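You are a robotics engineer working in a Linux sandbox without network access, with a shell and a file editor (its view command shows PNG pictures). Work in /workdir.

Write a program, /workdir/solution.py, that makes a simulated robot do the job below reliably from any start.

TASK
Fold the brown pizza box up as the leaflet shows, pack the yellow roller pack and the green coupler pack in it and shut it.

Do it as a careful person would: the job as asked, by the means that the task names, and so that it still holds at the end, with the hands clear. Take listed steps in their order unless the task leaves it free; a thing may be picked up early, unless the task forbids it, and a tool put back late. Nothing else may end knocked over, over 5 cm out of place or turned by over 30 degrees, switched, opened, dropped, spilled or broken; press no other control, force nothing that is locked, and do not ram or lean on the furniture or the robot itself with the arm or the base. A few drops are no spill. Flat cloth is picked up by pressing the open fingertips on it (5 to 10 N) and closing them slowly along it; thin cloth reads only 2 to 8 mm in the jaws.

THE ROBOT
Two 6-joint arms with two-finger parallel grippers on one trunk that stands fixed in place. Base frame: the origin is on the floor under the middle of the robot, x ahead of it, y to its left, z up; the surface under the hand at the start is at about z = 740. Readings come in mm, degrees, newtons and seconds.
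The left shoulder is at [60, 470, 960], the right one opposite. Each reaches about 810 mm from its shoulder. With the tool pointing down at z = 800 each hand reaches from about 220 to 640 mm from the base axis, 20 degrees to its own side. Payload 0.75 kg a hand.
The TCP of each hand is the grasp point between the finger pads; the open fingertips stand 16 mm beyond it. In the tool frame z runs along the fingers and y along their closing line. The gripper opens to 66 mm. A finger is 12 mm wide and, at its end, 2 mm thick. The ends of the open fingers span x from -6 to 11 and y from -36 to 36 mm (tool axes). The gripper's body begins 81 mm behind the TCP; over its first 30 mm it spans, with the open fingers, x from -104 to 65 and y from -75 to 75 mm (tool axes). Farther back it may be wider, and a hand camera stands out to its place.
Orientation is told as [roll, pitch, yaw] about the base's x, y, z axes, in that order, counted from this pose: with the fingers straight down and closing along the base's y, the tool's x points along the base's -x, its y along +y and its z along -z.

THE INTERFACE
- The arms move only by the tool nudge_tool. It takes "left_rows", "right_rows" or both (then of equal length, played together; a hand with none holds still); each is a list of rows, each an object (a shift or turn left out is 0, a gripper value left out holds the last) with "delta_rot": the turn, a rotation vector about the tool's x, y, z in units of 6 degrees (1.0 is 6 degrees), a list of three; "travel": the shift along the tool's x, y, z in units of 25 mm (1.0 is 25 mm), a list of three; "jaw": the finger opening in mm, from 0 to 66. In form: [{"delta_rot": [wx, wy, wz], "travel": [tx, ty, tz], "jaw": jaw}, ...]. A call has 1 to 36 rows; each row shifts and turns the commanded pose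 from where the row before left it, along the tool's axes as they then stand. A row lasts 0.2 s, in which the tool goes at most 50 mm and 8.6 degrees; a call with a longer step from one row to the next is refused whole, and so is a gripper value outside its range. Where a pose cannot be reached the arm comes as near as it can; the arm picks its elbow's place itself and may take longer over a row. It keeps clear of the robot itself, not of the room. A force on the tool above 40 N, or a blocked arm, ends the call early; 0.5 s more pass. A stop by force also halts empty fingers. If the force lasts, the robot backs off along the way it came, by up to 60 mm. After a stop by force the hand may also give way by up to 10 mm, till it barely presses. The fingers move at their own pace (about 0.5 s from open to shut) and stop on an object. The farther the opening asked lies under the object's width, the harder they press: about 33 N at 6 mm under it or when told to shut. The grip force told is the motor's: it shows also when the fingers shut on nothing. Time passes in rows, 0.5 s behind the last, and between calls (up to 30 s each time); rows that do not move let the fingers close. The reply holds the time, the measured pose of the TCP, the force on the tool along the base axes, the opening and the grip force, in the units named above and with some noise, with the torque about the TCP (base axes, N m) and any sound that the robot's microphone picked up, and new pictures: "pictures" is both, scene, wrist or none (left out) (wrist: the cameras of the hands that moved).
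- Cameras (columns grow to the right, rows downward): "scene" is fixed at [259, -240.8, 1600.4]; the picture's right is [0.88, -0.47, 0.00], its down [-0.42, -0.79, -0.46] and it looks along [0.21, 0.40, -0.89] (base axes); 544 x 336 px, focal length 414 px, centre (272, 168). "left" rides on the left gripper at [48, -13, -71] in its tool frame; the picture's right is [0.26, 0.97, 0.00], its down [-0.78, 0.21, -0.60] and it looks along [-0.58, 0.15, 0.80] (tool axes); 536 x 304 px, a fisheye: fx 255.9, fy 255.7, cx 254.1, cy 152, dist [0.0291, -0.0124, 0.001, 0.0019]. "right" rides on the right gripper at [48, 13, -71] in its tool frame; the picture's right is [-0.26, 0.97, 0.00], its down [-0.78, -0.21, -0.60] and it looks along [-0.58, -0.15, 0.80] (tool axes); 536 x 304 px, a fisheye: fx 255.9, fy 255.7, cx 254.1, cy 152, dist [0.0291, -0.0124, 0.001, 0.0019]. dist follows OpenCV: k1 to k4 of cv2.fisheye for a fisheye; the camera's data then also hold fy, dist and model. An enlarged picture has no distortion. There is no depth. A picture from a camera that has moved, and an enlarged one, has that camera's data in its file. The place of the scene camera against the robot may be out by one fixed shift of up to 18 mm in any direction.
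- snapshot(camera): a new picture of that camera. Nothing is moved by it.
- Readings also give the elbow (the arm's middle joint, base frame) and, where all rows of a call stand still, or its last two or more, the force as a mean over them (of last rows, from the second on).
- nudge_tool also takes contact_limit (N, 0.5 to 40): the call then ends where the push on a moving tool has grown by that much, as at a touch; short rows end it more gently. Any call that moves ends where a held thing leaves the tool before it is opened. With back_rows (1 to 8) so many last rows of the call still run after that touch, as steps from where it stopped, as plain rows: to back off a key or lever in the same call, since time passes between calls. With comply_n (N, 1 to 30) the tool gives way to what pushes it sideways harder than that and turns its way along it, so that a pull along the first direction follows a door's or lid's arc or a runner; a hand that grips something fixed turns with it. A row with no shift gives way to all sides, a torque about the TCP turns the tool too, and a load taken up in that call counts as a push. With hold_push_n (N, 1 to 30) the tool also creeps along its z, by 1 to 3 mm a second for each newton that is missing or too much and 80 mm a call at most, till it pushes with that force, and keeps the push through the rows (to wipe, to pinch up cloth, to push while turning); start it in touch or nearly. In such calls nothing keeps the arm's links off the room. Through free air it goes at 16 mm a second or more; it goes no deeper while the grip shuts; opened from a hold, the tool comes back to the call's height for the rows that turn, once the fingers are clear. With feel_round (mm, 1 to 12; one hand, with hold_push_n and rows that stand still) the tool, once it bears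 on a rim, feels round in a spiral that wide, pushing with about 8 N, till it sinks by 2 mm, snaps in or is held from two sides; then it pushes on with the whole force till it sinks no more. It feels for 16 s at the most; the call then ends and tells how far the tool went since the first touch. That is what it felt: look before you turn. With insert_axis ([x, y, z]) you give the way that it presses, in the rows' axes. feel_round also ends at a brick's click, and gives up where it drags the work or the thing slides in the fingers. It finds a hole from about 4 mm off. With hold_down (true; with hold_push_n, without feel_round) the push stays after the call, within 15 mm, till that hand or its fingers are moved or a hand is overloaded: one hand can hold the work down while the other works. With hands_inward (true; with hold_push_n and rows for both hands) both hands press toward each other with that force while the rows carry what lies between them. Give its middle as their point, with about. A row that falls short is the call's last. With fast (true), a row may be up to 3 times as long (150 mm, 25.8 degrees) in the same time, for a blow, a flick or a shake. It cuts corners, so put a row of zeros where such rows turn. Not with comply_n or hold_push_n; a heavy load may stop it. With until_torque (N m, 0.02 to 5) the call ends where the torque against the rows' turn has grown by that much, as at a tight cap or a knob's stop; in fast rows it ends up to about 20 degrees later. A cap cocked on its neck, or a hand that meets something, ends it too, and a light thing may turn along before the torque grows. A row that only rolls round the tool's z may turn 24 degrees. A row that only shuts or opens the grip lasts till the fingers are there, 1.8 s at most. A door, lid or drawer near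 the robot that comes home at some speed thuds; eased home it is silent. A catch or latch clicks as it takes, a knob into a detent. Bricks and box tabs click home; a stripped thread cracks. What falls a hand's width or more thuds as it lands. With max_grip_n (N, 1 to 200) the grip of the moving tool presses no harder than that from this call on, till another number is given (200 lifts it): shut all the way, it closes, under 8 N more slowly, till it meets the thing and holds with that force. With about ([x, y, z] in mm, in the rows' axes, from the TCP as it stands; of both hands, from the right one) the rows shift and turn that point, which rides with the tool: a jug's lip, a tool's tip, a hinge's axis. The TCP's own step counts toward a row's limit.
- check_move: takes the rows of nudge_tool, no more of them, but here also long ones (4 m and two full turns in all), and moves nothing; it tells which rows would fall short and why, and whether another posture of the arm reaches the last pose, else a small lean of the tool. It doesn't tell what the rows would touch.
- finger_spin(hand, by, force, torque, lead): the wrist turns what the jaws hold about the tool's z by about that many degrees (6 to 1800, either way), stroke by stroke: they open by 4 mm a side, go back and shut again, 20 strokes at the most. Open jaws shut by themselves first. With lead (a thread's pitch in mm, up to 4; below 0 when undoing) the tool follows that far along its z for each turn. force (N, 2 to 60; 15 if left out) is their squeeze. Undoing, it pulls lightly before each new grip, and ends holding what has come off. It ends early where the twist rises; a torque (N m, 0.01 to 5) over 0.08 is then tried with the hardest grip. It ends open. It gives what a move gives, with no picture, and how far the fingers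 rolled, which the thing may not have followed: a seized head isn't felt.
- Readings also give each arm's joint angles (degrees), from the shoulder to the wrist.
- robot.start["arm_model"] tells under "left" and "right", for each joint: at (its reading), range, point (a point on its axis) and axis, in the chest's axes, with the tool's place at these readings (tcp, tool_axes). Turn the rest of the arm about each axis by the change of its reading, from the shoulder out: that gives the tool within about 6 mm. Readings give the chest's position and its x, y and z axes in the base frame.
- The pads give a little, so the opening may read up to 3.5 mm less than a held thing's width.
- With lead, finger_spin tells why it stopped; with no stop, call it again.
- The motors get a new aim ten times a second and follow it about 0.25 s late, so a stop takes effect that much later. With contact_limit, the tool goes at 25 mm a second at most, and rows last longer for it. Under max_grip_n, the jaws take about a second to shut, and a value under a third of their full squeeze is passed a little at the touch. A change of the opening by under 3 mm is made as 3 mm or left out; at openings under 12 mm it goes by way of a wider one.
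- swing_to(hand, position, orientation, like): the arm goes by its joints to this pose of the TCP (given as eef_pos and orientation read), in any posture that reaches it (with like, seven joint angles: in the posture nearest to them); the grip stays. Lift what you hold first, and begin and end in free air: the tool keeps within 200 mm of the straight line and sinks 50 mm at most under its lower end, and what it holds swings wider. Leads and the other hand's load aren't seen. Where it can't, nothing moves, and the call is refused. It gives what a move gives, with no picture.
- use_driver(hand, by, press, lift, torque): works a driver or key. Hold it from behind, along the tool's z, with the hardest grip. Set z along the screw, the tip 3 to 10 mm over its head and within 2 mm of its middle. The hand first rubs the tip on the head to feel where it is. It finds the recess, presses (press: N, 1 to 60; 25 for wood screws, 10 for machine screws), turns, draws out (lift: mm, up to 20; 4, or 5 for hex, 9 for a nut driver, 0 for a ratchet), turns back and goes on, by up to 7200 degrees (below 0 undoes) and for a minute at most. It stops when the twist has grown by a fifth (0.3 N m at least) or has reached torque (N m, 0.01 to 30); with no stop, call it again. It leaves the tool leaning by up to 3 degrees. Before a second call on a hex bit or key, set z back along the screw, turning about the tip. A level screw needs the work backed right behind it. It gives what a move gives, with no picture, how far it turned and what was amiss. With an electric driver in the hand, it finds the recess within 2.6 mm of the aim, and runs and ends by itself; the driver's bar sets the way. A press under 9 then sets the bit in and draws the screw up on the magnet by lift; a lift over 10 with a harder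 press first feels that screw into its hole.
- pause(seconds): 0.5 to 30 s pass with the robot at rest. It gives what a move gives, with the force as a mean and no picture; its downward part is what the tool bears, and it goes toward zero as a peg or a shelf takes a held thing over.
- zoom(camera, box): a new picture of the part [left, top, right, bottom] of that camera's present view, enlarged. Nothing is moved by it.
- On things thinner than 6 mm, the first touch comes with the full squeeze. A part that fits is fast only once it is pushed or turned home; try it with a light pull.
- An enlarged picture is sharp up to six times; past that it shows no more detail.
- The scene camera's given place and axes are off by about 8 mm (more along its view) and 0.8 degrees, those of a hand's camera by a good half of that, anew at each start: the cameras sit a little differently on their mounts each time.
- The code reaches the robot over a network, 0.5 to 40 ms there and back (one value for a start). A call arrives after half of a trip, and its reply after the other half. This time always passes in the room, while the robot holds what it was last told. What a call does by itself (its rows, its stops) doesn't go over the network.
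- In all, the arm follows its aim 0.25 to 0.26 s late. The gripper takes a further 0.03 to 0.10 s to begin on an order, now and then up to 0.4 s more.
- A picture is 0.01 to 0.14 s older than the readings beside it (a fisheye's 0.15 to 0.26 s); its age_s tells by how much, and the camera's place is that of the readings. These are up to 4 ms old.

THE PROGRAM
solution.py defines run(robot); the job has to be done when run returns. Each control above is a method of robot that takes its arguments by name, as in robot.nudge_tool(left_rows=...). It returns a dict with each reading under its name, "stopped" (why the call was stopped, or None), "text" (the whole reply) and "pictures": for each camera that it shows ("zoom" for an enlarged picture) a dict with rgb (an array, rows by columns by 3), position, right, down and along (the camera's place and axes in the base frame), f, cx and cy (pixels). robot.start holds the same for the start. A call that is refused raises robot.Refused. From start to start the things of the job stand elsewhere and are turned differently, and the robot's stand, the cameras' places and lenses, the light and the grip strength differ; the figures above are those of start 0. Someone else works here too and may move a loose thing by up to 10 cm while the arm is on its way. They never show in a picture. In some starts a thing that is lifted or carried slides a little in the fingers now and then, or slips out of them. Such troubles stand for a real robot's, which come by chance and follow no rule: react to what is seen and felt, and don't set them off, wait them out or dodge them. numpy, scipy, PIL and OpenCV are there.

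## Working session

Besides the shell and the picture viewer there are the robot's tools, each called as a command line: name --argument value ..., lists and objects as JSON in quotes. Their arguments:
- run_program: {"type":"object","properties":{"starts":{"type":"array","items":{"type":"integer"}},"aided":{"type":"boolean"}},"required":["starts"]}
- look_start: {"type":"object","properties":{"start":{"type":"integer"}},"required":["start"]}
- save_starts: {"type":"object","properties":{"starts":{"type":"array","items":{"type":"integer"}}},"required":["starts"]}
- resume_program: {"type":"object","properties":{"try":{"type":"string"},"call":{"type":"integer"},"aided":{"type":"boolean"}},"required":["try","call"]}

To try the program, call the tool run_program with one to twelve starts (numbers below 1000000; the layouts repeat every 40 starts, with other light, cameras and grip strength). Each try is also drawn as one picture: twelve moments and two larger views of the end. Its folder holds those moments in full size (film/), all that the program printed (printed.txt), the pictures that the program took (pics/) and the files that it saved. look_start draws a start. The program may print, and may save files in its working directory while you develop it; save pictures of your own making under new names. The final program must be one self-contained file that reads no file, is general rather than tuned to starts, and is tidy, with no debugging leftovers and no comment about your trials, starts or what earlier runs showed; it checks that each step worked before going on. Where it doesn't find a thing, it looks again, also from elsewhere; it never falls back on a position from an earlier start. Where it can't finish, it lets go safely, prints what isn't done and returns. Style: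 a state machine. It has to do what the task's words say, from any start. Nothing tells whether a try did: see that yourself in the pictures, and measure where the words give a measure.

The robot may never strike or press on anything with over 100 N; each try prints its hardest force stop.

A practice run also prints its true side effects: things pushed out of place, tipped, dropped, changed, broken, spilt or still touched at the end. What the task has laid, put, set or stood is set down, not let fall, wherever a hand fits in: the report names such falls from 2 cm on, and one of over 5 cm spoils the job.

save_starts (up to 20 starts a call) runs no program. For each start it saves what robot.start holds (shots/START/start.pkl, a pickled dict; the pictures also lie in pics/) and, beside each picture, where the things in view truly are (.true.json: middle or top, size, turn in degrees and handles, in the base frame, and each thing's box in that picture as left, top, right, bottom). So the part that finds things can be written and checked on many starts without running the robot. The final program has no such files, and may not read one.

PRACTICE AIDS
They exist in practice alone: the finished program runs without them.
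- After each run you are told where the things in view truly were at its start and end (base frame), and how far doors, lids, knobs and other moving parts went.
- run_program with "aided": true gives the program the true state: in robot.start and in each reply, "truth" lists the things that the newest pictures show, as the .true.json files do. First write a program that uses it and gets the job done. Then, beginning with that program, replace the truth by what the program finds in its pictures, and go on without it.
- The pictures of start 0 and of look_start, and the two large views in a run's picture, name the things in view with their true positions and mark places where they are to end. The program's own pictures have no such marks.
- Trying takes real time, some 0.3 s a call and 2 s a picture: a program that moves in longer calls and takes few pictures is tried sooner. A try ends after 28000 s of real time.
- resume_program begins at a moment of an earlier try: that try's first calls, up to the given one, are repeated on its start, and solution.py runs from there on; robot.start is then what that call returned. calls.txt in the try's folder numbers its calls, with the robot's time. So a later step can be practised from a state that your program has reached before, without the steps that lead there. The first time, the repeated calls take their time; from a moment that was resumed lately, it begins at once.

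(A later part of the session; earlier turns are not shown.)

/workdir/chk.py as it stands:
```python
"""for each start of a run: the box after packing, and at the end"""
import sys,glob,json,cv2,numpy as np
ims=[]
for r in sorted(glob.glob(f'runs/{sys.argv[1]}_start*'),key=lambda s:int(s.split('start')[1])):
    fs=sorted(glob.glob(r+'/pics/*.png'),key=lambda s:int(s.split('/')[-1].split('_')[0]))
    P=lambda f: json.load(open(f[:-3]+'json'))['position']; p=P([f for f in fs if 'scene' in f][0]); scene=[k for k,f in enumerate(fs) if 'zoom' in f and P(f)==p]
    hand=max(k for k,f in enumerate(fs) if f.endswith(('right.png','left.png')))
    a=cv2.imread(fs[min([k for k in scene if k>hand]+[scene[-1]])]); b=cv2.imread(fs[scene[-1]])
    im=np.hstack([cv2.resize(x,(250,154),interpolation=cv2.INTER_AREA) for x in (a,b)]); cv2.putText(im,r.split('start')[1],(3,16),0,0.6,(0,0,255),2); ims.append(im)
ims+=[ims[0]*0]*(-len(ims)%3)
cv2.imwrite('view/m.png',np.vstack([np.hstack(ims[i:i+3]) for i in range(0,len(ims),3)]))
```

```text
truly, at the end (base frame, mm): brown pizza box middle [318.0, 40.0, 741.0], turned 0.0 degrees; small plywood board middle [409.0, -157.0, 744.0], turned 89.0 degrees; brown pizza box wall top middle [318.0, -38.0, 795.0], turned to 89.4 degrees (shut 90.0, open 0.0); cross coupler middle [545.0, -385.0, 753.0], turned -45.0 degrees; brown pizza box front wall middle [318.0, -41.0, 768.0], turned to 89.5 degrees (shut 90.0, open 0.0); brown pizza box inner wall middle [318.0, -34.0, 768.0], turned to 89.8 degrees (shut 90.0, open 0.0); brown pizza box lid flap middle [318.0, -30.0, 766.0], turned to 85.1 degrees (shut 90.0, open 0.0); teal gear motor middle [545.0, -486.0, 758.0], turned -90.0 degrees; brown pizza box lid middle [318.0, 48.0, 791.0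], turned to 94.7 degrees (shut 90.0, open 0.0); brown pizza box right side middle [410.0, 40.0, 768.0], turned to 90.0 degrees (shut 90.0, open 0.0); brown pizza box right lid wing middle [406.0, 45.0, 771.0], turned to 88.3 degrees (shut 90.0, open 0.0); pin rack middle [640.0, -425.0, 747.0], turned -90.0 degrees; brown pizza box left side middle [227.0, 41.0, 768.0], turned to 90.1 degrees (shut 90.0, open 0.0); brown pizza box left lid wing middle [232.0, 46.0, 771.0], turned to 92.3 degrees (shut 90.0, open 0.0); box leaflet middle [697.0, -44.0, 873.0], turned -90.0 degrees
truly, parts that move: brown pizza box inner wall turns from 90 (shut) to 0 (open) degrees: -0 at the start, -0.1 to 109.8 on the way, 89.8 at the end; brown pizza box wall top turns from 90 (shut) to 0 (open) degrees: -0 at the start, -0.1 to 97.3 on the way, 89.4 at the end; brown pizza box back wall turns from 90 (shut) to 0 (open) degrees: -0 at the start, -1.6 to 90.5 on the way, 87.8 at the end; brown pizza box left side turns from 90 (shut) to 0 (open) degrees: 0 at the start, 0 to 160.3 on the way, 90.1 at the end; brown pizza box front wall turns from 90 (shut) to 0 (open) degrees: -0 at the start, -0 to 90.6 on the way, 89.5 at the end; brown pizza box left back ear turns from 90 (shut) to 0 (open) degrees: 0 at the start, -76 to 159.3 on the way, 89.5 at the end; brown pizza box left front ear turns from 90 (shut) to 0 (open) degrees: -0 at the start, -76 to 148.7 on the way, 89.6 at the end; brown pizza box right side turns from 90 (shut) to 0 (open) degrees: 0 at the start, 0 to 159.2 on the way, 90 at the end
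The box is folded, packed and shut.

start 71: the program ran to its end; ended at 1455 s after 865 calls; force stops 0; side effects: none; picture: runs/095_start71/film.png
truly, at the start (base frame, mm): brown pizza box middle [364.0, 147.0, 741.0], turned -19.0 degrees; yellow roller pack middle [323.0, -171.0, 757.0], turned -76.0 degrees; brown pizza box inside top [365.0, 149.0, 743.0], turned -19.0 degrees; green coupler pack middle [430.0, -145.0, 757.0], turned -76.0 degrees; small plywood board middle [377.0, -158.0, 744.0], turned -76.0 degrees; brown pizza box back wall middle [400.0, 249.0, 741.0], turned to -0.0 degrees (shut 90.0, open 0.0); brown pizza box right side middle [476.0, 108.0, 741.0], turned to 0.0 degrees (shut 90.0, open 0.0); brown pizza box left side middle [253.0, 187.0, 741.0], turned to 0.0 degrees (shut 90.0, open 0.0); brown pizza box right back ear middle [511.0, 210.0, 741.0], turned to 0.0 degrees (shut 90.0, open 0.0); brown pizza box front wall middle [328.0, 45.0, 741.0], turned to -0.0 degrees (shut 90.0, open 0.0); brown pizza box left back ear middle [289.0, 288.0, 741.0], turned to 0.0 degrees (shut 90.0, open 0.0); brown pizza box inner wall middle [309.0, -11.0, 741.0], turned to -0.0 degrees (shut 90.0, open 0.0); brown pizza box wall top middle [319.0, 17.0, 741.0], turned to -0.0 degrees (shut 90.0, open 0.0); brown pizza box right front ear middle [440.0, 7.0, 741.0], turned to -0.0 degrees (shut 90.0, open 0.0); brown pizza box lid middle [434.0, 347.0, 741.0], turned to 0.0 degrees (shut 90.0, open 0.0); brown pizza box left front ear middle [217.0, 85.0, 741.0], turned to -0.0 degrees (shut 90.0, open 0.0)
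truly, at the end (base frame, mm): brown pizza box middle [316.0, 42.0, 741.0], turned -1.0 degrees; yellow roller pack middle [282.0, 52.0, 751.0], turned -92.0 degrees; brown pizza box inside top [316.0, 44.0, 743.0], turned -1.0 degrees; green coupler pack middle [346.0, 50.0, 751.0], turned -92.0 degrees; small plywood board middle [378.0, -157.0, 744.0], turned -77.0 degrees; brown pizza box wall top middle [315.0, -36.0, 795.0], turned to 89.3 degrees (shut 90.0, open 0.0); cross coupler middle [545.0, -335.0, 753.0], turned -45.0 degrees; brown pizza box front wall middle [315.0, -39.0, 768.0], turned to 89.5 degrees (shut 90.0, open 0.0); brown pizza box inner wall middle [315.0, -32.0, 768.0], turned to 89.9 degrees (shut 90.0, open 0.0); brown pizza box lid flap middle [315.0, -28.0, 766.0], turned to 85.1 degrees (shut 90.0, open 0.0); teal gear motor middle [545.0, -436.0, 758.0], turned -90.0 degrees; brown pizza box right back ear middle [380.0, 120.0, 768.0], turned to 89.5 degrees (shut 90.0, open 0.0); brown pizza box back wall middle [318.0, 125.0, 768.0], turned to 87.8 degrees (shut 90.0, open 0.0); nylon spacer middle [640.0, -330.0, 758.0], turned -90.0 degrees; brown pizza box left back ear middle [255.0, 122.0, 768.0], turned to 89.5 degrees (shut 90.0, open 0.0); nylon spacer middle [640.0, -360.0, 758.0], turned -90.0 degrees
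truly, parts that move: brown pizza box back wall turns from 90 (shut) to 0 (open) degrees: -0 at the start, -0.5 to 90.5 on the way, 87.8 at the end; brown pizza box right side turns from 90 (shut) to 0 (open) degrees: 0 at the start, 0 to 159.7 on the way, 89.9 at the end; brown pizza box left side turns from 90 (shut) to 0 (open) degrees: 0 at the start, 0 to 153.3 on the way, 89.7 at the end; brown pizza box right back ear turns from 90 (shut) to 0 (open) degrees: 0 at the start, -73.9 to 154.1 on the way, 89.5 at the end; brown pizza box front wall turns from 90 (shut) to 0 (open) degrees: -0 at the start, -0.1 to 90.6 on the way, 89.5 at the end; brown pizza box left back ear turns from 90 (shut) to 0 (open) degrees: 0 at the start, -52.9 to 160 on the way, 89.5 at the end; brown pizza box inner wall turns from 90 (shut) to 0 (open) degrees: -0 at the start, -0 to 109.5 on the way, 89.9 at the end; brown pizza box wall top turns from 90 (shut) to 0 (open) degrees: -0 at the start, -0 to 97.3 on the way, 89.3 at the end
The box is folded, packed and shut.

start 72: the program ran to its end; ended at 1577 s after 924 calls; force stops 0; side effects: none; picture: runs/095_start72/film.png
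truly, at the start (base frame, mm): brown pizza box middle [416.0, 113.0, 741.0], turned 10.0 degrees; yellow roller pack middle [380.0, -188.0, 757.0], turned -103.0 degrees; brown pizza box inside top [416.0, 114.0, 743.0], turned 10.0 degrees; green coupler pack middle [487.0, -214.0, 757.0], turned -103.0 degrees; brown pizza box left side middle [300.0, 91.0, 741.0], turned to 0.0 degrees (shut 90.0, open 0.0); small plywood board middle [434.0, -201.0, 744.0], turned -103.0 degrees; brown pizza box left back ear middle [280.0, 197.0, 741.0], turned to 0.0 degrees (shut 90.0, open 0.0); brown pizza box left front ear middle [319.0, -14.0, 741.0], turned to -0.0 degrees (shut 90.0, open 0.0); brown pizza box back wall middle [396.0, 219.0, 741.0], turned to -0.0 degrees (shut 90.0, open 0.0); brown pizza box inner wall middle [446.0, -52.0, 741.0], turned to -0.0 degrees (shut 90.0, open 0.0); brown pizza box front wall middle [435.0, 6.0, 741.0], turned to -0.0 degrees (shut 90.0, open 0.0); brown pizza box wall top middle [441.0, -23.0, 741.0], turned to -0.0 degrees (shut 90.0, open 0.0); brown pizza box right side middle [532.0, 134.0, 741.0], turned to 0.0 degrees (shut 90.0, open 0.0); brown pizza box left lid wing middle [272.0, 304.0, 741.0], turned to 0.0 degrees (shut 90.0, open 0.0); brown pizza box lid middle [378.0, 320.0, 741.0], turned to 0.0 degrees (shut 90.0, open 0.0); brown pizza box right back ear middle [513.0, 240.0, 741.0], turned to 0.0 degrees (shut 90.0, open 0.0)
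truly, at the end (base frame, mm): brown pizza box middle [353.0, 26.0, 741.0], turned 0.0 degrees; yellow roller pack middle [320.0, 34.0, 751.0], turned -90.0 degrees; brown pizza box inside top [353.0, 28.0, 743.0], turned 0.0 degrees; green coupler pack middle [382.0, 34.0, 751.0], turned -90.0 degrees; small plywood board middle [433.0, -201.0, 744.0], turned -103.0 degrees; brown pizza box wall top middle [353.0, -52.0, 795.0], turned to 88.8 degrees (shut 90.0, open 0.0); brown pizza box front wall middle [353.0, -56.0, 768.0], turned to 89.5 degrees (shut 90.0, open 0.0); brown pizza box inner wall middle [353.0, -48.0, 769.0], turned to 90.4 degrees (shut 90.0, open 0.0); brown pizza box lid flap middle [353.0, -44.0, 766.0], turned to 85.1 degrees (shut 90.0, open 0.0); cross coupler middle [595.0, -385.0, 753.0], turned -45.0 degrees; brown pizza box back wall middle [353.0, 109.0, 768.0], turned to 87.8 degrees (shut 90.0, open 0.0); brown pizza box right back ear middle [415.0, 105.0, 768.0], turned to 89.5 degrees (shut 90.0, open 0.0); brown pizza box lid middle [353.0, 33.0, 791.0], turned to 94.7 degrees (shut 90.0, open 0.0); brown pizza box left back ear middle [291.0, 105.0, 768.0], turned to 89.5 degrees (shut 90.0, open 0.0); brown pizza box right side middle [445.0, 26.0, 768.0], turned to 90.1 degrees (shut 90.0, open 0.0); brown pizza box right lid wing middle [441.0, 31.0, 771.0], turned to 89.0 degrees (shut 90.0, open 0.0)
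truly, parts that move: brown pizza box left side turns from 90 (shut) to 0 (open) degrees: 0 at the start, 0 to 153.2 on the way, 89.8 at the end; brown pizza box left back ear turns from 90 (shut) to 0 (open) degrees: 0 at the start, -52.4 to 159.8 on the way, 89.5 at the end; brown pizza box left front ear turns from 90 (shut) to 0 (open) degrees: -0 at the start, -52.5 to 145.6 on the way, 89.6 at the end; brown pizza box back wall turns from 90 (shut) to 0 (open) degrees: -0 at the start, -0.5 to 90.5 on the way, 87.8 at the end; brown pizza box inner wall turns from 90 (shut) to 0 (open) degrees: -0 at the start, -0.7 to 109.8 on the way, 90.4 at the end; brown pizza box front wall turns from 90 (shut) to 0 (open) degrees: -0 at the start, -0 to 90.9 on the way, 89.5 at the end; brown pizza box wall top turns from 90 (shut) to 0 (open) degrees: -0 at the start, -0 to 97.5 on the way, 88.8 at the end; brown pizza box right side turns from 90 (shut) to 0 (open) degrees: 0 at the start, 0 to 159.4 on the way, 90.1 at the end
The box is folded, packed and shut.

start 74: the program ran to its end; ended at 1519 s after 897 calls; force stops 0; side effects: none; picture: runs/095_start74/film.png
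truly, at the start (base frame, mm): brown pizza box middle [411.0, 91.0, 741.0], turned 10.0 degrees; yellow roller pack middle [309.0, -282.0, 757.0], turned -89.0 degrees; brown pizza box inside top [411.0, 93.0, 743.0], turned 10.0 degrees; green coupler pack middle [419.0, -280.0, 757.0], turned -89.0 degrees; brown pizza box left side middle [294.0, 70.0, 741.0], turned to 0.0 degrees (shut 90.0, open 0.0); brown pizza box left front ear middle [314.0, -36.0, 741.0], turned to -0.0 degrees (shut 90.0, open 0.0); brown pizza box left back ear middle [276.0, 176.0, 741.0], turned to 0.0 degrees (shut 90.0, open 0.0); brown pizza box front wall middle [430.0, -16.0, 741.0], turned to -0.0 degrees (shut 90.0, open 0.0); brown pizza box back wall middle [392.0, 198.0, 741.0], turned to -0.0 degrees (shut 90.0, open 0.0); small plywood board middle [364.0, -281.0, 744.0], turned -89.0 degrees; brown pizza box wall top middle [435.0, -45.0, 741.0], turned to -0.0 degrees (shut 90.0, open 0.0); brown pizza box inner wall middle [440.0, -74.0, 741.0], turned to -0.0 degrees (shut 90.0, open 0.0); brown pizza box right side middle [527.0, 112.0, 741.0], turned to 0.0 degrees (shut 90.0, open 0.0); brown pizza box right front ear middle [546.0, 6.0, 741.0], turned to -0.0 degrees (shut 90.0, open 0.0); brown pizza box left lid wing middle [267.0, 283.0, 741.0], turned to 0.0 degrees (shut 90.0, open 0.0); brown pizza box right back ear middle [508.0, 218.0, 741.0], turned to 0.0 degrees (shut 90.0, open 0.0)
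truly, at the end (base frame, mm): brown pizza box middle [312.0, 39.0, 741.0], turned 1.0 degrees; small plywood board middle [361.0, -281.0, 744.0], turned -89.0 degrees; brown pizza box wall top middle [313.0, -39.0, 795.0], turned to 89.3 degrees (shut 90.0, open 0.0); brown pizza box front wall middle [313.0, -42.0, 768.0], turned to 89.5 degrees (shut 90.0, open 0.0); brown pizza box lid flap middle [313.0, -31.0, 766.0], turned to 85.1 degrees (shut 90.0, open 0.0); cross coupler middle [545.0, -435.0, 753.0], turned -45.0 degrees; brown pizza box lid middle [312.0, 47.0, 791.0], turned to 94.7 degrees (shut 90.0, open 0.0); brown pizza box left side middle [220.0, 38.0, 768.0], turned to 89.9 degrees (shut 90.0, open 0.0); teal gear motor middle [545.0, -536.0, 758.0], turned -90.0 degrees; brown pizza box left lid wing middle [226.0, 43.0, 771.0], turned to 94.0 degrees (shut 90.0, open 0.0); brown pizza box right side middle [403.0, 41.0, 768.0], turned to 89.8 degrees (shut 90.0, open 0.0); brown pizza box right lid wing middle [398.0, 45.0, 771.0], turned to 91.3 degrees (shut 90.0, open 0.0)
truly, parts that move: brown pizza box left side turns from 90 (shut) to 0 (open) degrees: 0 at the start, 0 to 157.4 on the way, 89.9 at the end; brown pizza box left front ear turns from 90 (shut) to 0 (open) degrees: -0 at the start, -66.8 to 148.1 on the way, 89.6 at the end; brown pizza box left back ear turns from 90 (shut) to 0 (open) degrees: 0 at the start, -66.7 to 158.1 on the way, 89.5 at the end; brown pizza box front wall turns from 90 (shut) to 0 (open) degrees: -0 at the start, -0 to 90.6 on the way, 89.5 at the end; brown pizza box back wall turns from 90 (shut) to 0 (open) degrees: -0 at the start, -1.1 to 90.5 on the way, 87.8 at the end; brown pizza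 box wall top turns from 90 (shut) to 0 (open) degrees: -0 at the start, -0 to 97.2 on the way, 89.3 at the end; brown pizza box inner wall turns from 90 (shut) to 0 (open) degrees: -0 at the start, -0 to 110.4 on the way, 89.9 at the end; brown pizza box right side turns from 90 (shut) to 0 (open) degrees: 0 at the start, 0 to 158.6 on the way, 89.8 at the end
The box is folded, packed and shut.

start 76: the program ran to its end; ended at 1917 s after 1123 calls; force stops 0; side effects: none; picture: runs/095_start76/film.png
truly, at the start (base frame, mm): brown pizza box middle [352.0, 66.0, 742.0], turned -12.0 degrees; yellow roller pack middle [347.0, -352.0, 757.0], turned 16.0 degrees; brown pizza box inside top [352.0, 67.0, 743.0], turned -12.0 degrees; green coupler pack middle [317.0, -246.0, 757.0], turned 16.0 degrees; small plywood board middle [332.0, -299.0, 744.0], turned 16.0 degrees; brown pizza box front wall middle [330.0, -41.0, 742.0], turned to -0.0 degrees (shut 90.0, open 0.0); brown pizza box wall top middle [324.0, -70.0, 742.0], turned to 0.0 degrees (shut 90.0, open 0.0); brown pizza box right side middle [468.0, 42.0, 742.0], turned to -0.0 degrees (shut 90.0, open 0.0); brown pizza box right front ear middle [446.0, -63.0, 742.0], turned to -0.0 degrees (shut 90.0, open 0.0); brown pizza box inner wall middle [319.0, -99.0, 742.0], turned to 0.0 degrees (shut 90.0, open 0.0); brown pizza box left side middle [236.0, 89.0, 742.0], turned to 0.0 degrees (shut 90.0, open 0.0); brown pizza box left front ear middle [215.0, -16.0, 742.0], turned to 0.0 degrees (shut 90.0, open 0.0); brown pizza box back wall middle [374.0, 172.0, 742.0], turned to 0.2 degrees (shut 90.0, open 0.0); cross coupler middle [495.0, -435.0, 753.0], turned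 -45.0 degrees; brown pizza box right back ear middle [489.0, 147.0, 742.0], turned to -0.0 degrees (shut 90.0, open 0.0); brown pizza box left back ear middle [258.0, 195.0, 742.0], turned to -0.0 degrees (shut 90.0, open 0.0)
truly, at the end (base frame, mm): green coupler pack middle [352.0, 14.0, 751.0], turned 90.0 degrees; brown pizza box wall top middle [321.0, -73.0, 795.0], turned to 84.3 degrees (shut 90.0, open 0.0); brown pizza box lid middle [323.0, 12.0, 791.0], turned to 94.7 degrees (shut 90.0, open 0.0); brown pizza box front wall middle [321.0, -77.0, 768.0], turned to 89.5 degrees (shut 90.0, open 0.0); brown pizza box inner wall middle [321.0, -69.0, 769.0], turned to 94.9 degrees (shut 90.0, open 0.0); brown pizza box lid flap middle [321.0, -65.0, 766.0], turned to 85.1 degrees (shut 90.0, open 0.0); brown pizza box right lid wing middle [410.0, 8.0, 771.0], turned to 90.2 degrees (shut 90.0, open 0.0); brown pizza box right side middle [414.0, 4.0, 768.0], turned to 89.9 degrees (shut 90.0, open 0.0); brown pizza box left lid wing middle [237.0, 11.0, 771.0], turned to 93.2 degrees (shut 90.0, open 0.0); brown pizza box left side middle [231.0, 7.0, 768.0], turned to 90.0 degrees (shut 90.0, open 0.0); brown pizza box back wall middle [324.0, 88.0, 768.0], turned to 87.8 degrees (shut 90.0, open 0.0); small plywood board middle [332.0, -299.0, 744.0], turned 16.0 degrees; brown pizza box left back ear middle [262.0, 85.0, 768.0], turned to 89.5 degrees (shut 90.0, open 0.0); box leaflet middle [652.0, 4.0, 873.0], turned -83.0 degrees
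truly, parts that move: brown pizza box front wall turns from 90 (shut) to 0 (open) degrees: -0 at the start, -0.1 to 90.6 on the way, 89.5 at the end; brown pizza box wall top turns from 90 (shut) to 0 (open) degrees: 0 at the start, 0 to 97.3 on the way, 84.3 at the end; brown pizza box right side turns from 90 (shut) to 0 (open) degrees: -0 at the start, -0 to 159 on the way, 89.9 at the end; brown pizza box right front ear turns from 90 (shut) to 0 (open) degrees: -0 at the start, -71.4 to 148.2 on the way, 89.6 at the end; brown pizza box inner wall turns from 90 (shut) to 0 (open) degrees: 0 at the start, 0 to 109.8 on the way, 94.9 at the end; brown pizza box left side turns from 90 (shut) to 0 (open) degrees: 0 at the start, 0 to 156.6 on the way, 90 at the end; brown pizza box left front ear turns from 90 (shut) to 0 (open) degrees: 0 at the start, -64.2 to 147.1 on the way, 89.6 at the end; brown pizza box back wall turns from 90 (shut) to 0 (open) degrees: 0.2 at the start, -1.3 to 90.5 on the way, 87.8 at the end
The box is folded, packed and shut.

start 77: the program ran to its end; ended at 1656 s after 958 calls; force stops 0; side effects: none; picture: runs/095_start77/film.png
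truly, at the start (base frame, mm): brown pizza box middle [416.0, 156.0, 741.0], turned 22.0 degrees; yellow roller pack middle [334.0, -109.0, 757.0], turned -90.0 degrees; brown pizza box inside top [416.0, 158.0, 743.0], turned 22.0 degrees; green coupler pack middle [444.0, -110.0, 757.0], turned -90.0 degrees; small plywood board middle [389.0, -110.0, 744.0], turned -90.0 degrees; brown pizza box back wall middle [376.0, 257.0, 741.0], turned to -0.0 degrees (shut 90.0, open 0.0); brown pizza box left front ear middle [346.0, 13.0, 741.0], turned to -0.0 degrees (shut 90.0, open 0.0); brown pizza box right back ear middle [486.0, 300.0, 741.0], turned to 0.0 degrees (shut 90.0, open 0.0); brown pizza box lid middle [338.0, 353.0, 741.0], turned to 0.0 degrees (shut 90.0, open 0.0); brown pizza box right lid wing middle [437.0, 396.0, 741.0], turned to 0.0 degrees (shut 90.0, open 0.0); brown pizza box right side middle [526.0, 200.0, 741.0], turned to 0.0 degrees (shut 90.0, open 0.0); brown pizza box inner wall middle [478.0, 1.0, 741.0], turned to -0.0 degrees (shut 90.0, open 0.0); brown pizza box wall top middle [467.0, 28.0, 741.0], turned to -0.0 degrees (shut 90.0, open 0.0); brown pizza box left back ear middle [267.0, 213.0, 741.0], turned to 0.0 degrees (shut 90.0, open 0.0); brown pizza box front wall middle [456.0, 56.0, 741.0], turned to -0.0 degrees (shut 90.0, open 0.0); brown pizza box left lid wing middle [237.0, 316.0, 741.0], turned to 0.0 degrees (shut 90.0, open 0.0)
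truly, at the end (base frame, mm): brown pizza box middle [369.0, 60.0, 741.0], turned 0.0 degrees; yellow roller pack middle [333.0, 63.0, 751.0], turned -93.0 degrees; brown pizza box inside top [369.0, 62.0, 743.0], turned 0.0 degrees; green coupler pack middle [399.0, 67.0, 751.0], turned -91.0 degrees; small plywood board middle [387.0, -109.0, 744.0], turned -90.0 degrees; cross coupler middle [545.0, -335.0, 753.0], turned -45.0 degrees; brown pizza box wall top middle [368.0, -18.0, 795.0], turned to 89.4 degrees (shut 90.0, open 0.0); brown pizza box front wall middle [368.0, -21.0, 768.0], turned to 89.5 degrees (shut 90.0, open 0.0); brown pizza box inner wall middle [368.0, -14.0, 768.0], turned to 89.8 degrees (shut 90.0, open 0.0); teal gear motor middle [545.0, -436.0, 758.0], turned -90.0 degrees; brown pizza box lid flap middle [368.0, -10.0, 766.0], turned to 85.1 degrees (shut 90.0, open 0.0); nylon spacer middle [640.0, -330.0, 758.0], turned -90.0 degrees; nylon spacer middle [640.0, -360.0, 758.0], turned -90.0 degrees; pin rack middle [640.0, -375.0, 747.0], turned -90.0 degrees; brown pizza box lid middle [369.0, 67.0, 791.0], turned to 94.7 degrees (shut 90.0, open 0.0); brown pizza box left side middle [277.0, 61.0, 768.0], turned to 90.0 degrees (shut 90.0, open 0.0)
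truly, parts that move: brown pizza box back wall turns from 90 (shut) to 0 (open) degrees: -0 at the start, -4.8 to 90.5 on the way, 87.8 at the end; brown pizza box left front ear turns from 90 (shut) to 0 (open) degrees: -0 at the start, -70.4 to 147.9 on the way, 89.6 at the end; brown pizza box right back ear turns from 90 (shut) to 0 (open) degrees: 0 at the start, -71.8 to 160.3 on the way, 89.5 at the end; brown pizza box lid turns from 90 (shut) to 0 (open) degrees: 0 at the start, -0.3 to 94.7 on the way, 94.7 at the end; brown pizza box right lid wing turns from 90 (shut) to 0 (open) degrees: 0 at the start, 0 to 148 on the way, 88.1 at the end; brown pizza box right side turns from 90 (shut) to 0 (open) degrees: 0 at the start, 0 to 159.1 on the way, 89.8 at the end; brown pizza box inner wall turns from 90 (shut) to 0 (open) degrees: -0 at the start, -0 to 110.7 on the way, 89.8 at the end; brown pizza box wall top turns from 90 (shut) to 0 (open) degrees: -0 at the start, -0 to 97.2 on the way, 89.4 at the end
While shutting the lid: the hands cannot reach it
The box is folded, packed and shut.

start 78: the program ran to its end; ended at 1501 s after 847 calls; force stops 0; side effects: none; picture: runs/095_start78/film.png
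truly, at the start (base frame, mm): brown pizza box middle [425.0, 118.0, 741.0], turned -9.0 degrees; yellow roller pack middle [393.0, -262.0, 757.0], turned -88.0 degrees; brown pizza box inside top [425.0, 120.0, 743.0], turned -9.0 degrees; green coupler pack middle [503.0, -258.0, 757.0], turned -88.0 degrees; brown pizza box left side middle [308.0, 137.0, 741.0], turned to 0.0 degrees (shut 90.0, open 0.0); brown pizza box left front ear middle [291.0, 31.0, 741.0], turned to -0.0 degrees (shut 90.0, open 0.0); brown pizza box left back ear middle [325.0, 243.0, 741.0], turned to 0.0 degrees (shut 90.0, open 0.0); brown pizza box front wall middle [408.0, 11.0, 741.0], turned to -0.0 degrees (shut 90.0, open 0.0); brown pizza box back wall middle [442.0, 225.0, 741.0], turned to -0.0 degrees (shut 90.0, open 0.0); brown pizza box wall top middle [403.0, -18.0, 741.0], turned to -0.0 degrees (shut 90.0, open 0.0); brown pizza box inner wall middle [398.0, -47.0, 741.0], turned to -0.0 degrees (shut 90.0, open 0.0); brown pizza box right side middle [542.0, 99.0, 741.0], turned to 0.0 degrees (shut 90.0, open 0.0); brown pizza box left lid wing middle [353.0, 347.0, 741.0], turned to 0.0 degrees (shut 90.0, open 0.0); brown pizza box right front ear middle [524.0, -7.0, 741.0], turned to -0.0 degrees (shut 90.0, open 0.0); small plywood board middle [448.0, -260.0, 744.0], turned -88.0 degrees; brown pizza box lid middle [458.0, 327.0, 741.0], turned to 0.0 degrees (shut 90.0, open 0.0)
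truly, at the end (base frame, mm): brown pizza box middle [363.0, 21.0, 741.0], turned 0.0 degrees; small plywood board middle [448.0, -260.0, 744.0], turned -88.0 degrees; brown pizza box wall top middle [362.0, -58.0, 795.0], turned to 89.1 degrees (shut 90.0, open 0.0); brown pizza box front wall middle [362.0, -61.0, 768.0], turned to 89.5 degrees (shut 90.0, open 0.0); brown pizza box inner wall middle [362.0, -54.0, 769.0], turned to 90.1 degrees (shut 90.0, open 0.0); brown pizza box lid flap middle [362.0, -49.0, 766.0], turned to 85.1 degrees (shut 90.0, open 0.0); cross coupler middle [595.0, -385.0, 753.0], turned -45.0 degrees; brown pizza box lid middle [363.0, 28.0, 791.0], turned to 94.7 degrees (shut 90.0, open 0.0); brown pizza box right side middle [454.0, 20.0, 768.0], turned to 90.0 degrees (shut 90.0, open 0.0); brown pizza box left side middle [271.0, 21.0, 768.0], turned to 89.7 degrees (shut 90.0, open 0.0); brown pizza box right lid wing middle [449.0, 25.0, 771.0], turned to 90.5 degrees (shut 90.0, open 0.0); brown pizza box left lid wing middle [277.0, 26.0, 771.0], turned to 92.4 degrees (shut 90.0, open 0.0); teal gear motor middle [595.0, -486.0, 758.0], turned -90.0 degrees
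truly, parts that move: brown pizza box left side turns from 90 (shut) to 0 (open) degrees: 0 at the start, 0 to 150.7 on the way, 89.7 at the end; brown pizza box left front ear turns from 90 (shut) to 0 (open) degrees: -0 at the start, -43.2 to 148.3 on the way, 89.6 at the end; brown pizza box left back ear turns from 90 (shut) to 0 (open) degrees: 0 at the start, -43.1 to 159.9 on the way, 89.6 at the end; brown pizza box front wall turns from 90 (shut) to 0 (open) degrees: -0 at the start, -0 to 90.6 on the way, 89.5 at the end; brown pizza box back wall turns from 90 (shut) to 0 (open) degrees: -0 at the start, -1.3 to 90.5 on the way, 87.8 at the end; brown pizza box wall top turns from 90 (shut) to 0 (open) degrees: -0 at the start, -0.2 to 97.3 on the way, 89.1 at the end; brown pizza box inner wall turns from 90 (shut) to 0 (open) degrees: -0 at the start, -0 to 109.7 on the way, 90.1 at the end; brown pizza box right side turns from 90 (shut) to 0 (open) degrees: 0 at the start, 0 to 159.5 on the way, 90 at the end
The box is folded, packed and shut.
```

```bash
cd /workdir; python3 chk.py 095; ls runs/095_start64/pics/*.png | xargs -n1 basename | sort -n | awk -F_ '$1>830' | tr '\n' ' '; grep -v "zoom\|snapshot" runs/095_start64/calls.txt | awk '$1>790 && $1<900' | cut -c1-90 | head -70 | tr '\n' ';'; cat o_all.txt | grep -oE "^[0-9]+ |\*\*-?[0-9]+\*\*|XXX.*" | tr '\n' ' '
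```

```text
839_zoom.png 840_zoom.png 841_zoom.png 843_right.png 846_right.png 851_zoom.png 852_zoom.png 853_zoom.png 854_scene.png 855_left.png 856_right.png 858_right.png 861_right.png 863_right.png 869_zoom.png 870_zoom.png 881_zoom.png 882_zoom.png 883_zoom.png 884_scene.png 885_left.png 886_right.png 888_right.png 890_right.png 896_zoom.png 897_zoom.png 905_right.png 910_zoom.png 911_zoom.png 912_zoom.png 913_scene.png 914_left.png 915_right.png 917_right.png 919_right.png 921_right.png 925_right.png 927_right.png 931_right.png 937_zoom.png 938_zoom.png 947_right.png 952_zoom.png 953_zoom.png 954_zoom.png 957_zoom.png 958_zoom.png 974_zoom.png 975_zoom.png 976_zoom.png 978_zoom.png 979_zoom.png 985_zoom.png 986_zoom.png 1028_zoom.png 1029_zoom.png 1030_zoom.png 797 1454.4 s nudge_tool;799 1462.7 s nudge_tool;800 1464.3 s nudge_tool;802 1466.4 s nudge_tool;804 1468.0 s nudge_tool;805 1468.7 s nudge_tool;806 1469.4 s nudge_tool;807 1471.1 s nudge_tool;808 1475.0 s nudge_tool;811 1477.6 s nudge_tool;812 1478.3 s nudge_tool;813 1481.5 s nudge_tool;814 1482.3 s swing_to;815 1483.6 s nudge_tool;816 1485.2 s nudge_tool;817 1486.5 s nudge_tool;818 1488.5 s nudge_tool;819 1493.8 s nudge_tool;820 1495.5 s swing_to;827 1499.2 s nudge_tool;829 1501.4 s nudge_tool;831 1502.9 s nudge_tool;832 1503.6 s nudge_tool;833 1504.3 s nudge_tool;834 1506.0 s nudge_tool;835 1510.0 s nudge_tool;838 1517.0 s nudge_tool;839 1517.8 s nudge_tool;840 1518.5 s nudge_tool;841 1520.4 s nudge_tool;842 1521.5 s nudge_tool;843 1523.6 s nudge_tool;844 1525.0 s nudge_tool;846 1526.2 s nudge_tool;847 1528.1 s nudge_tool;848 1531.0 s nudge_tool;849 1531.8 s swing_to;856 1537.2 s nudge_tool;858 1538.8 s nudge_tool;860 1540.3 s nudge_tool;862 1545.3 s nudge_tool;863 1546.0 s swing_to;864 1551.8 s nudge_tool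;866 1556.1 s nudge_tool;868 1558.1 s nudge_tool;869 1558.8 s nudge_tool;870 1559.5 s nudge_tool;872 1561.0 s nudge_tool;873 1561.7 s nudge_tool;874 1562.4 s nudge_tool;875 1564.1 s nudge_tool;876 1567.5 s nudge_tool;879 1575.8 s nudge_tool;880 1576.7 s nudge_tool;881 1577.6 s nudge_tool;882 1578.3 s nudge_tool;883 1580.2 s nudge_tool;884 1581.5 s nudge_tool;885 1583.5 s nudge_tool;886 1584.8 s nudge_tool;888 1586.0 s nudge_tool;889 1587.9 s nudge_tool;890 1590.7 s nudge_tool;891 1591.4 s swing_to;895 1601.2 s nudge_tool;896 1602.5 s nudge_tool;899 1604.1 s nudge_tool;6  8  9  **4** 10  11  12  **3** 13  17  19  **5** 20  21  **2** **2** 22  23  24  26  27  **5** 28  30  **4** **3** **2** **5** 31  **6** 32  34  35  36  37  **5** 38  
```

```bash
cd /workdir; ls; cmp solution.py sol_095.py && echo same; wc -l solution.py; ls runs | tail -30
```

```text
__pycache__
body2.pkl
build.py
cal6.pkl
cal6b.pkl
chk.py
dev.py
ed.py
final.py
fitlib.py
kin.py
lab.py
log.txt
main.py
mont.py
o1.txt
o2.txt
o_all.txt
pics
pl.sh
rooms.pkl
runs
shots
sm.sh
sol_094.py
sol_095.py
solution.py
src
src_ctx10
src_ctx11
src_ctx13
src_ctx14
src_ctx8
src_ctx9
src_old
start0
steps.py
steps_old.py
stub.py
t1.py
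t10.py
t11.py
t12.py
t13.py
t14.py
t15.py
t16.py
t17.py
t18.py
t19.py
t2.py
t20.py
t21.py
t22.py
t23.py
t24.py
t24b.py
t25.py
t26.py
t27.py
t28.py
t29.py
t3.py
t30.py
t31.py
t32.py
t33.py
t34.py
t35.py
t36.py
t37.py
t38.py
t39.py
t4.py
t40.py
t41.pkl
t41.py
t41b.pkl
t42.py
t43.py
t5.py
t6.py
t7.py
t8.py
t9.py
top.txt
util.py
view
same
2422 solution.py
093_start26
093_start29
093_start33
093_start35
093_start39
093_start5
094_start40
094_start42
094_start44
094_start46
094_start48
094_start51
094_start52
094_start53
094_start55
094_start57
094_start59
094_start60
095_start56
095_start64
095_start65
095_start67
095_start68
095_start70
095_start71
095_start72
095_start74
095_start76
095_start77
095_start78
```

View /workdir/view/m.png

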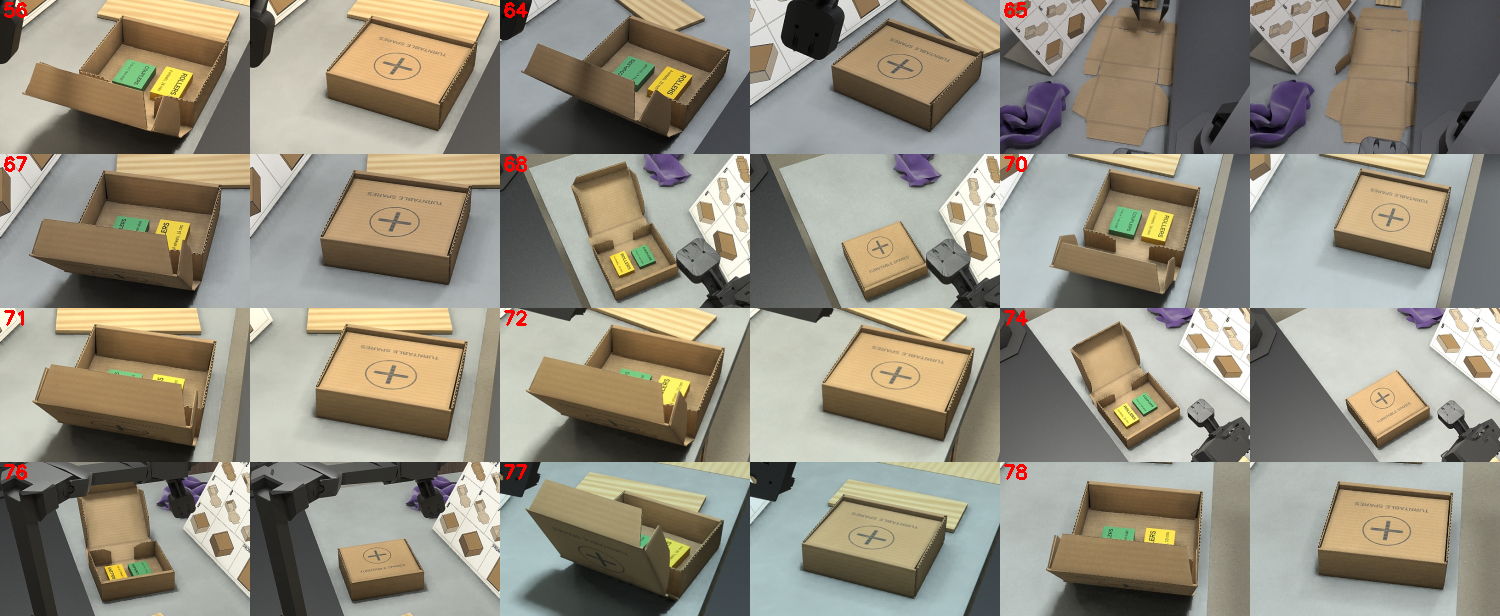

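```bash
cd /workdir; cat runs/095_start64/printed.txt | tail -40; sed -n 795,830p runs/095_start64/calls.txt | cut -c1-260; ls runs/095_start64/pics | tail -60
```

```text
While packing the packs: the yellow roller pack is not under the hand
While packing the packs: stopped in row 14 (right hand): the force on the tool passed its limit at 58 N (the readings are from after the stop); the commanded pose is now the measured one
The box is folded, packed and shut.
795 1449.8 s snapshot
796 1449.8 s snapshot
797 1454.4 s nudge_tool
798 1454.4 s snapshot
799 1462.7 s nudge_tool
800 1464.3 s nudge_tool
801 1464.3 s snapshot
802 1466.4 s nudge_tool
803 1466.5 s snapshot
804 1468.0 s nudge_tool
805 1468.7 s nudge_tool
806 1469.4 s nudge_tool
807 1471.1 s nudge_tool
808 1475.0 s nudge_tool
809 1475.0 s zoom
810 1475.1 s zoom
811 1477.6 s nudge_tool
812 1478.3 s nudge_tool
813 1481.5 s nudge_tool
814 1482.3 s swing_to
815 1483.6 s nudge_tool
816 1485.2 s nudge_tool
817 1486.5 s nudge_tool
818 1488.5 s nudge_tool
819 1493.8 s nudge_tool
820 1495.5 s swing_to
821 1495.5 s zoom
822 1495.5 s zoom
823 1495.6 s zoom
824 1496.3 s snapshot
825 1496.3 s snapshot
826 1496.4 s snapshot
827 1499.2 s nudge_tool
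828 1499.2 s snapshot
829 1501.4 s nudge_tool
830 1501.4 s snapshot
896_zoom.json
896_zoom.png
897_zoom.json
897_zoom.png
905_right.json
905_right.png
910_zoom.json
910_zoom.png
911_zoom.json
911_zoom.png
912_zoom.json
912_zoom.png
913_scene.json
913_scene.png
914_left.json
914_left.png
915_right.json
915_right.png
917_right.json
917_right.png
919_right.json
919_right.png
921_right.json
921_right.png
925_right.json
925_right.png
927_right.json
927_right.png
931_right.json
931_right.png
937_zoom.json
937_zoom.png
938_zoom.json
938_zoom.png
947_right.json
947_right.png
952_zoom.json
952_zoom.png
953_zoom.json
953_zoom.png
954_zoom.json
954_zoom.png
957_zoom.json
957_zoom.png
958_zoom.json
958_zoom.png
974_zoom.json
974_zoom.png
975_zoom.json
975_zoom.png
976_zoom.json
976_zoom.png
978_zoom.json
978_zoom.png
979_zoom.json
979_zoom.png
985_zoom.json
985_zoom.png
986_zoom.json
986_zoom.png
```

```bash
cd /workdir; ls src; wc -l src/*.py; grep -n "not under the hand" -n src/*.py
```

```text
a_geom.py
b_arm.py
c_card.py
d_see.py
e_sight.py
f_moves.py
g_room.py
h_plan.py
i_hands.py
j_job.py
    95 src/a_geom.py
   321 src/b_arm.py
   191 src/c_card.py
   270 src/d_see.py
   238 src/e_sight.py
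   509 src/f_moves.py
    97 src/g_room.py
   162 src/h_plan.py
   380 src/i_hands.py
   188 src/j_job.py
  2451 total
src/i_hands.py:329:            raise Failure(f"the {pack.name} is not under the hand")
```

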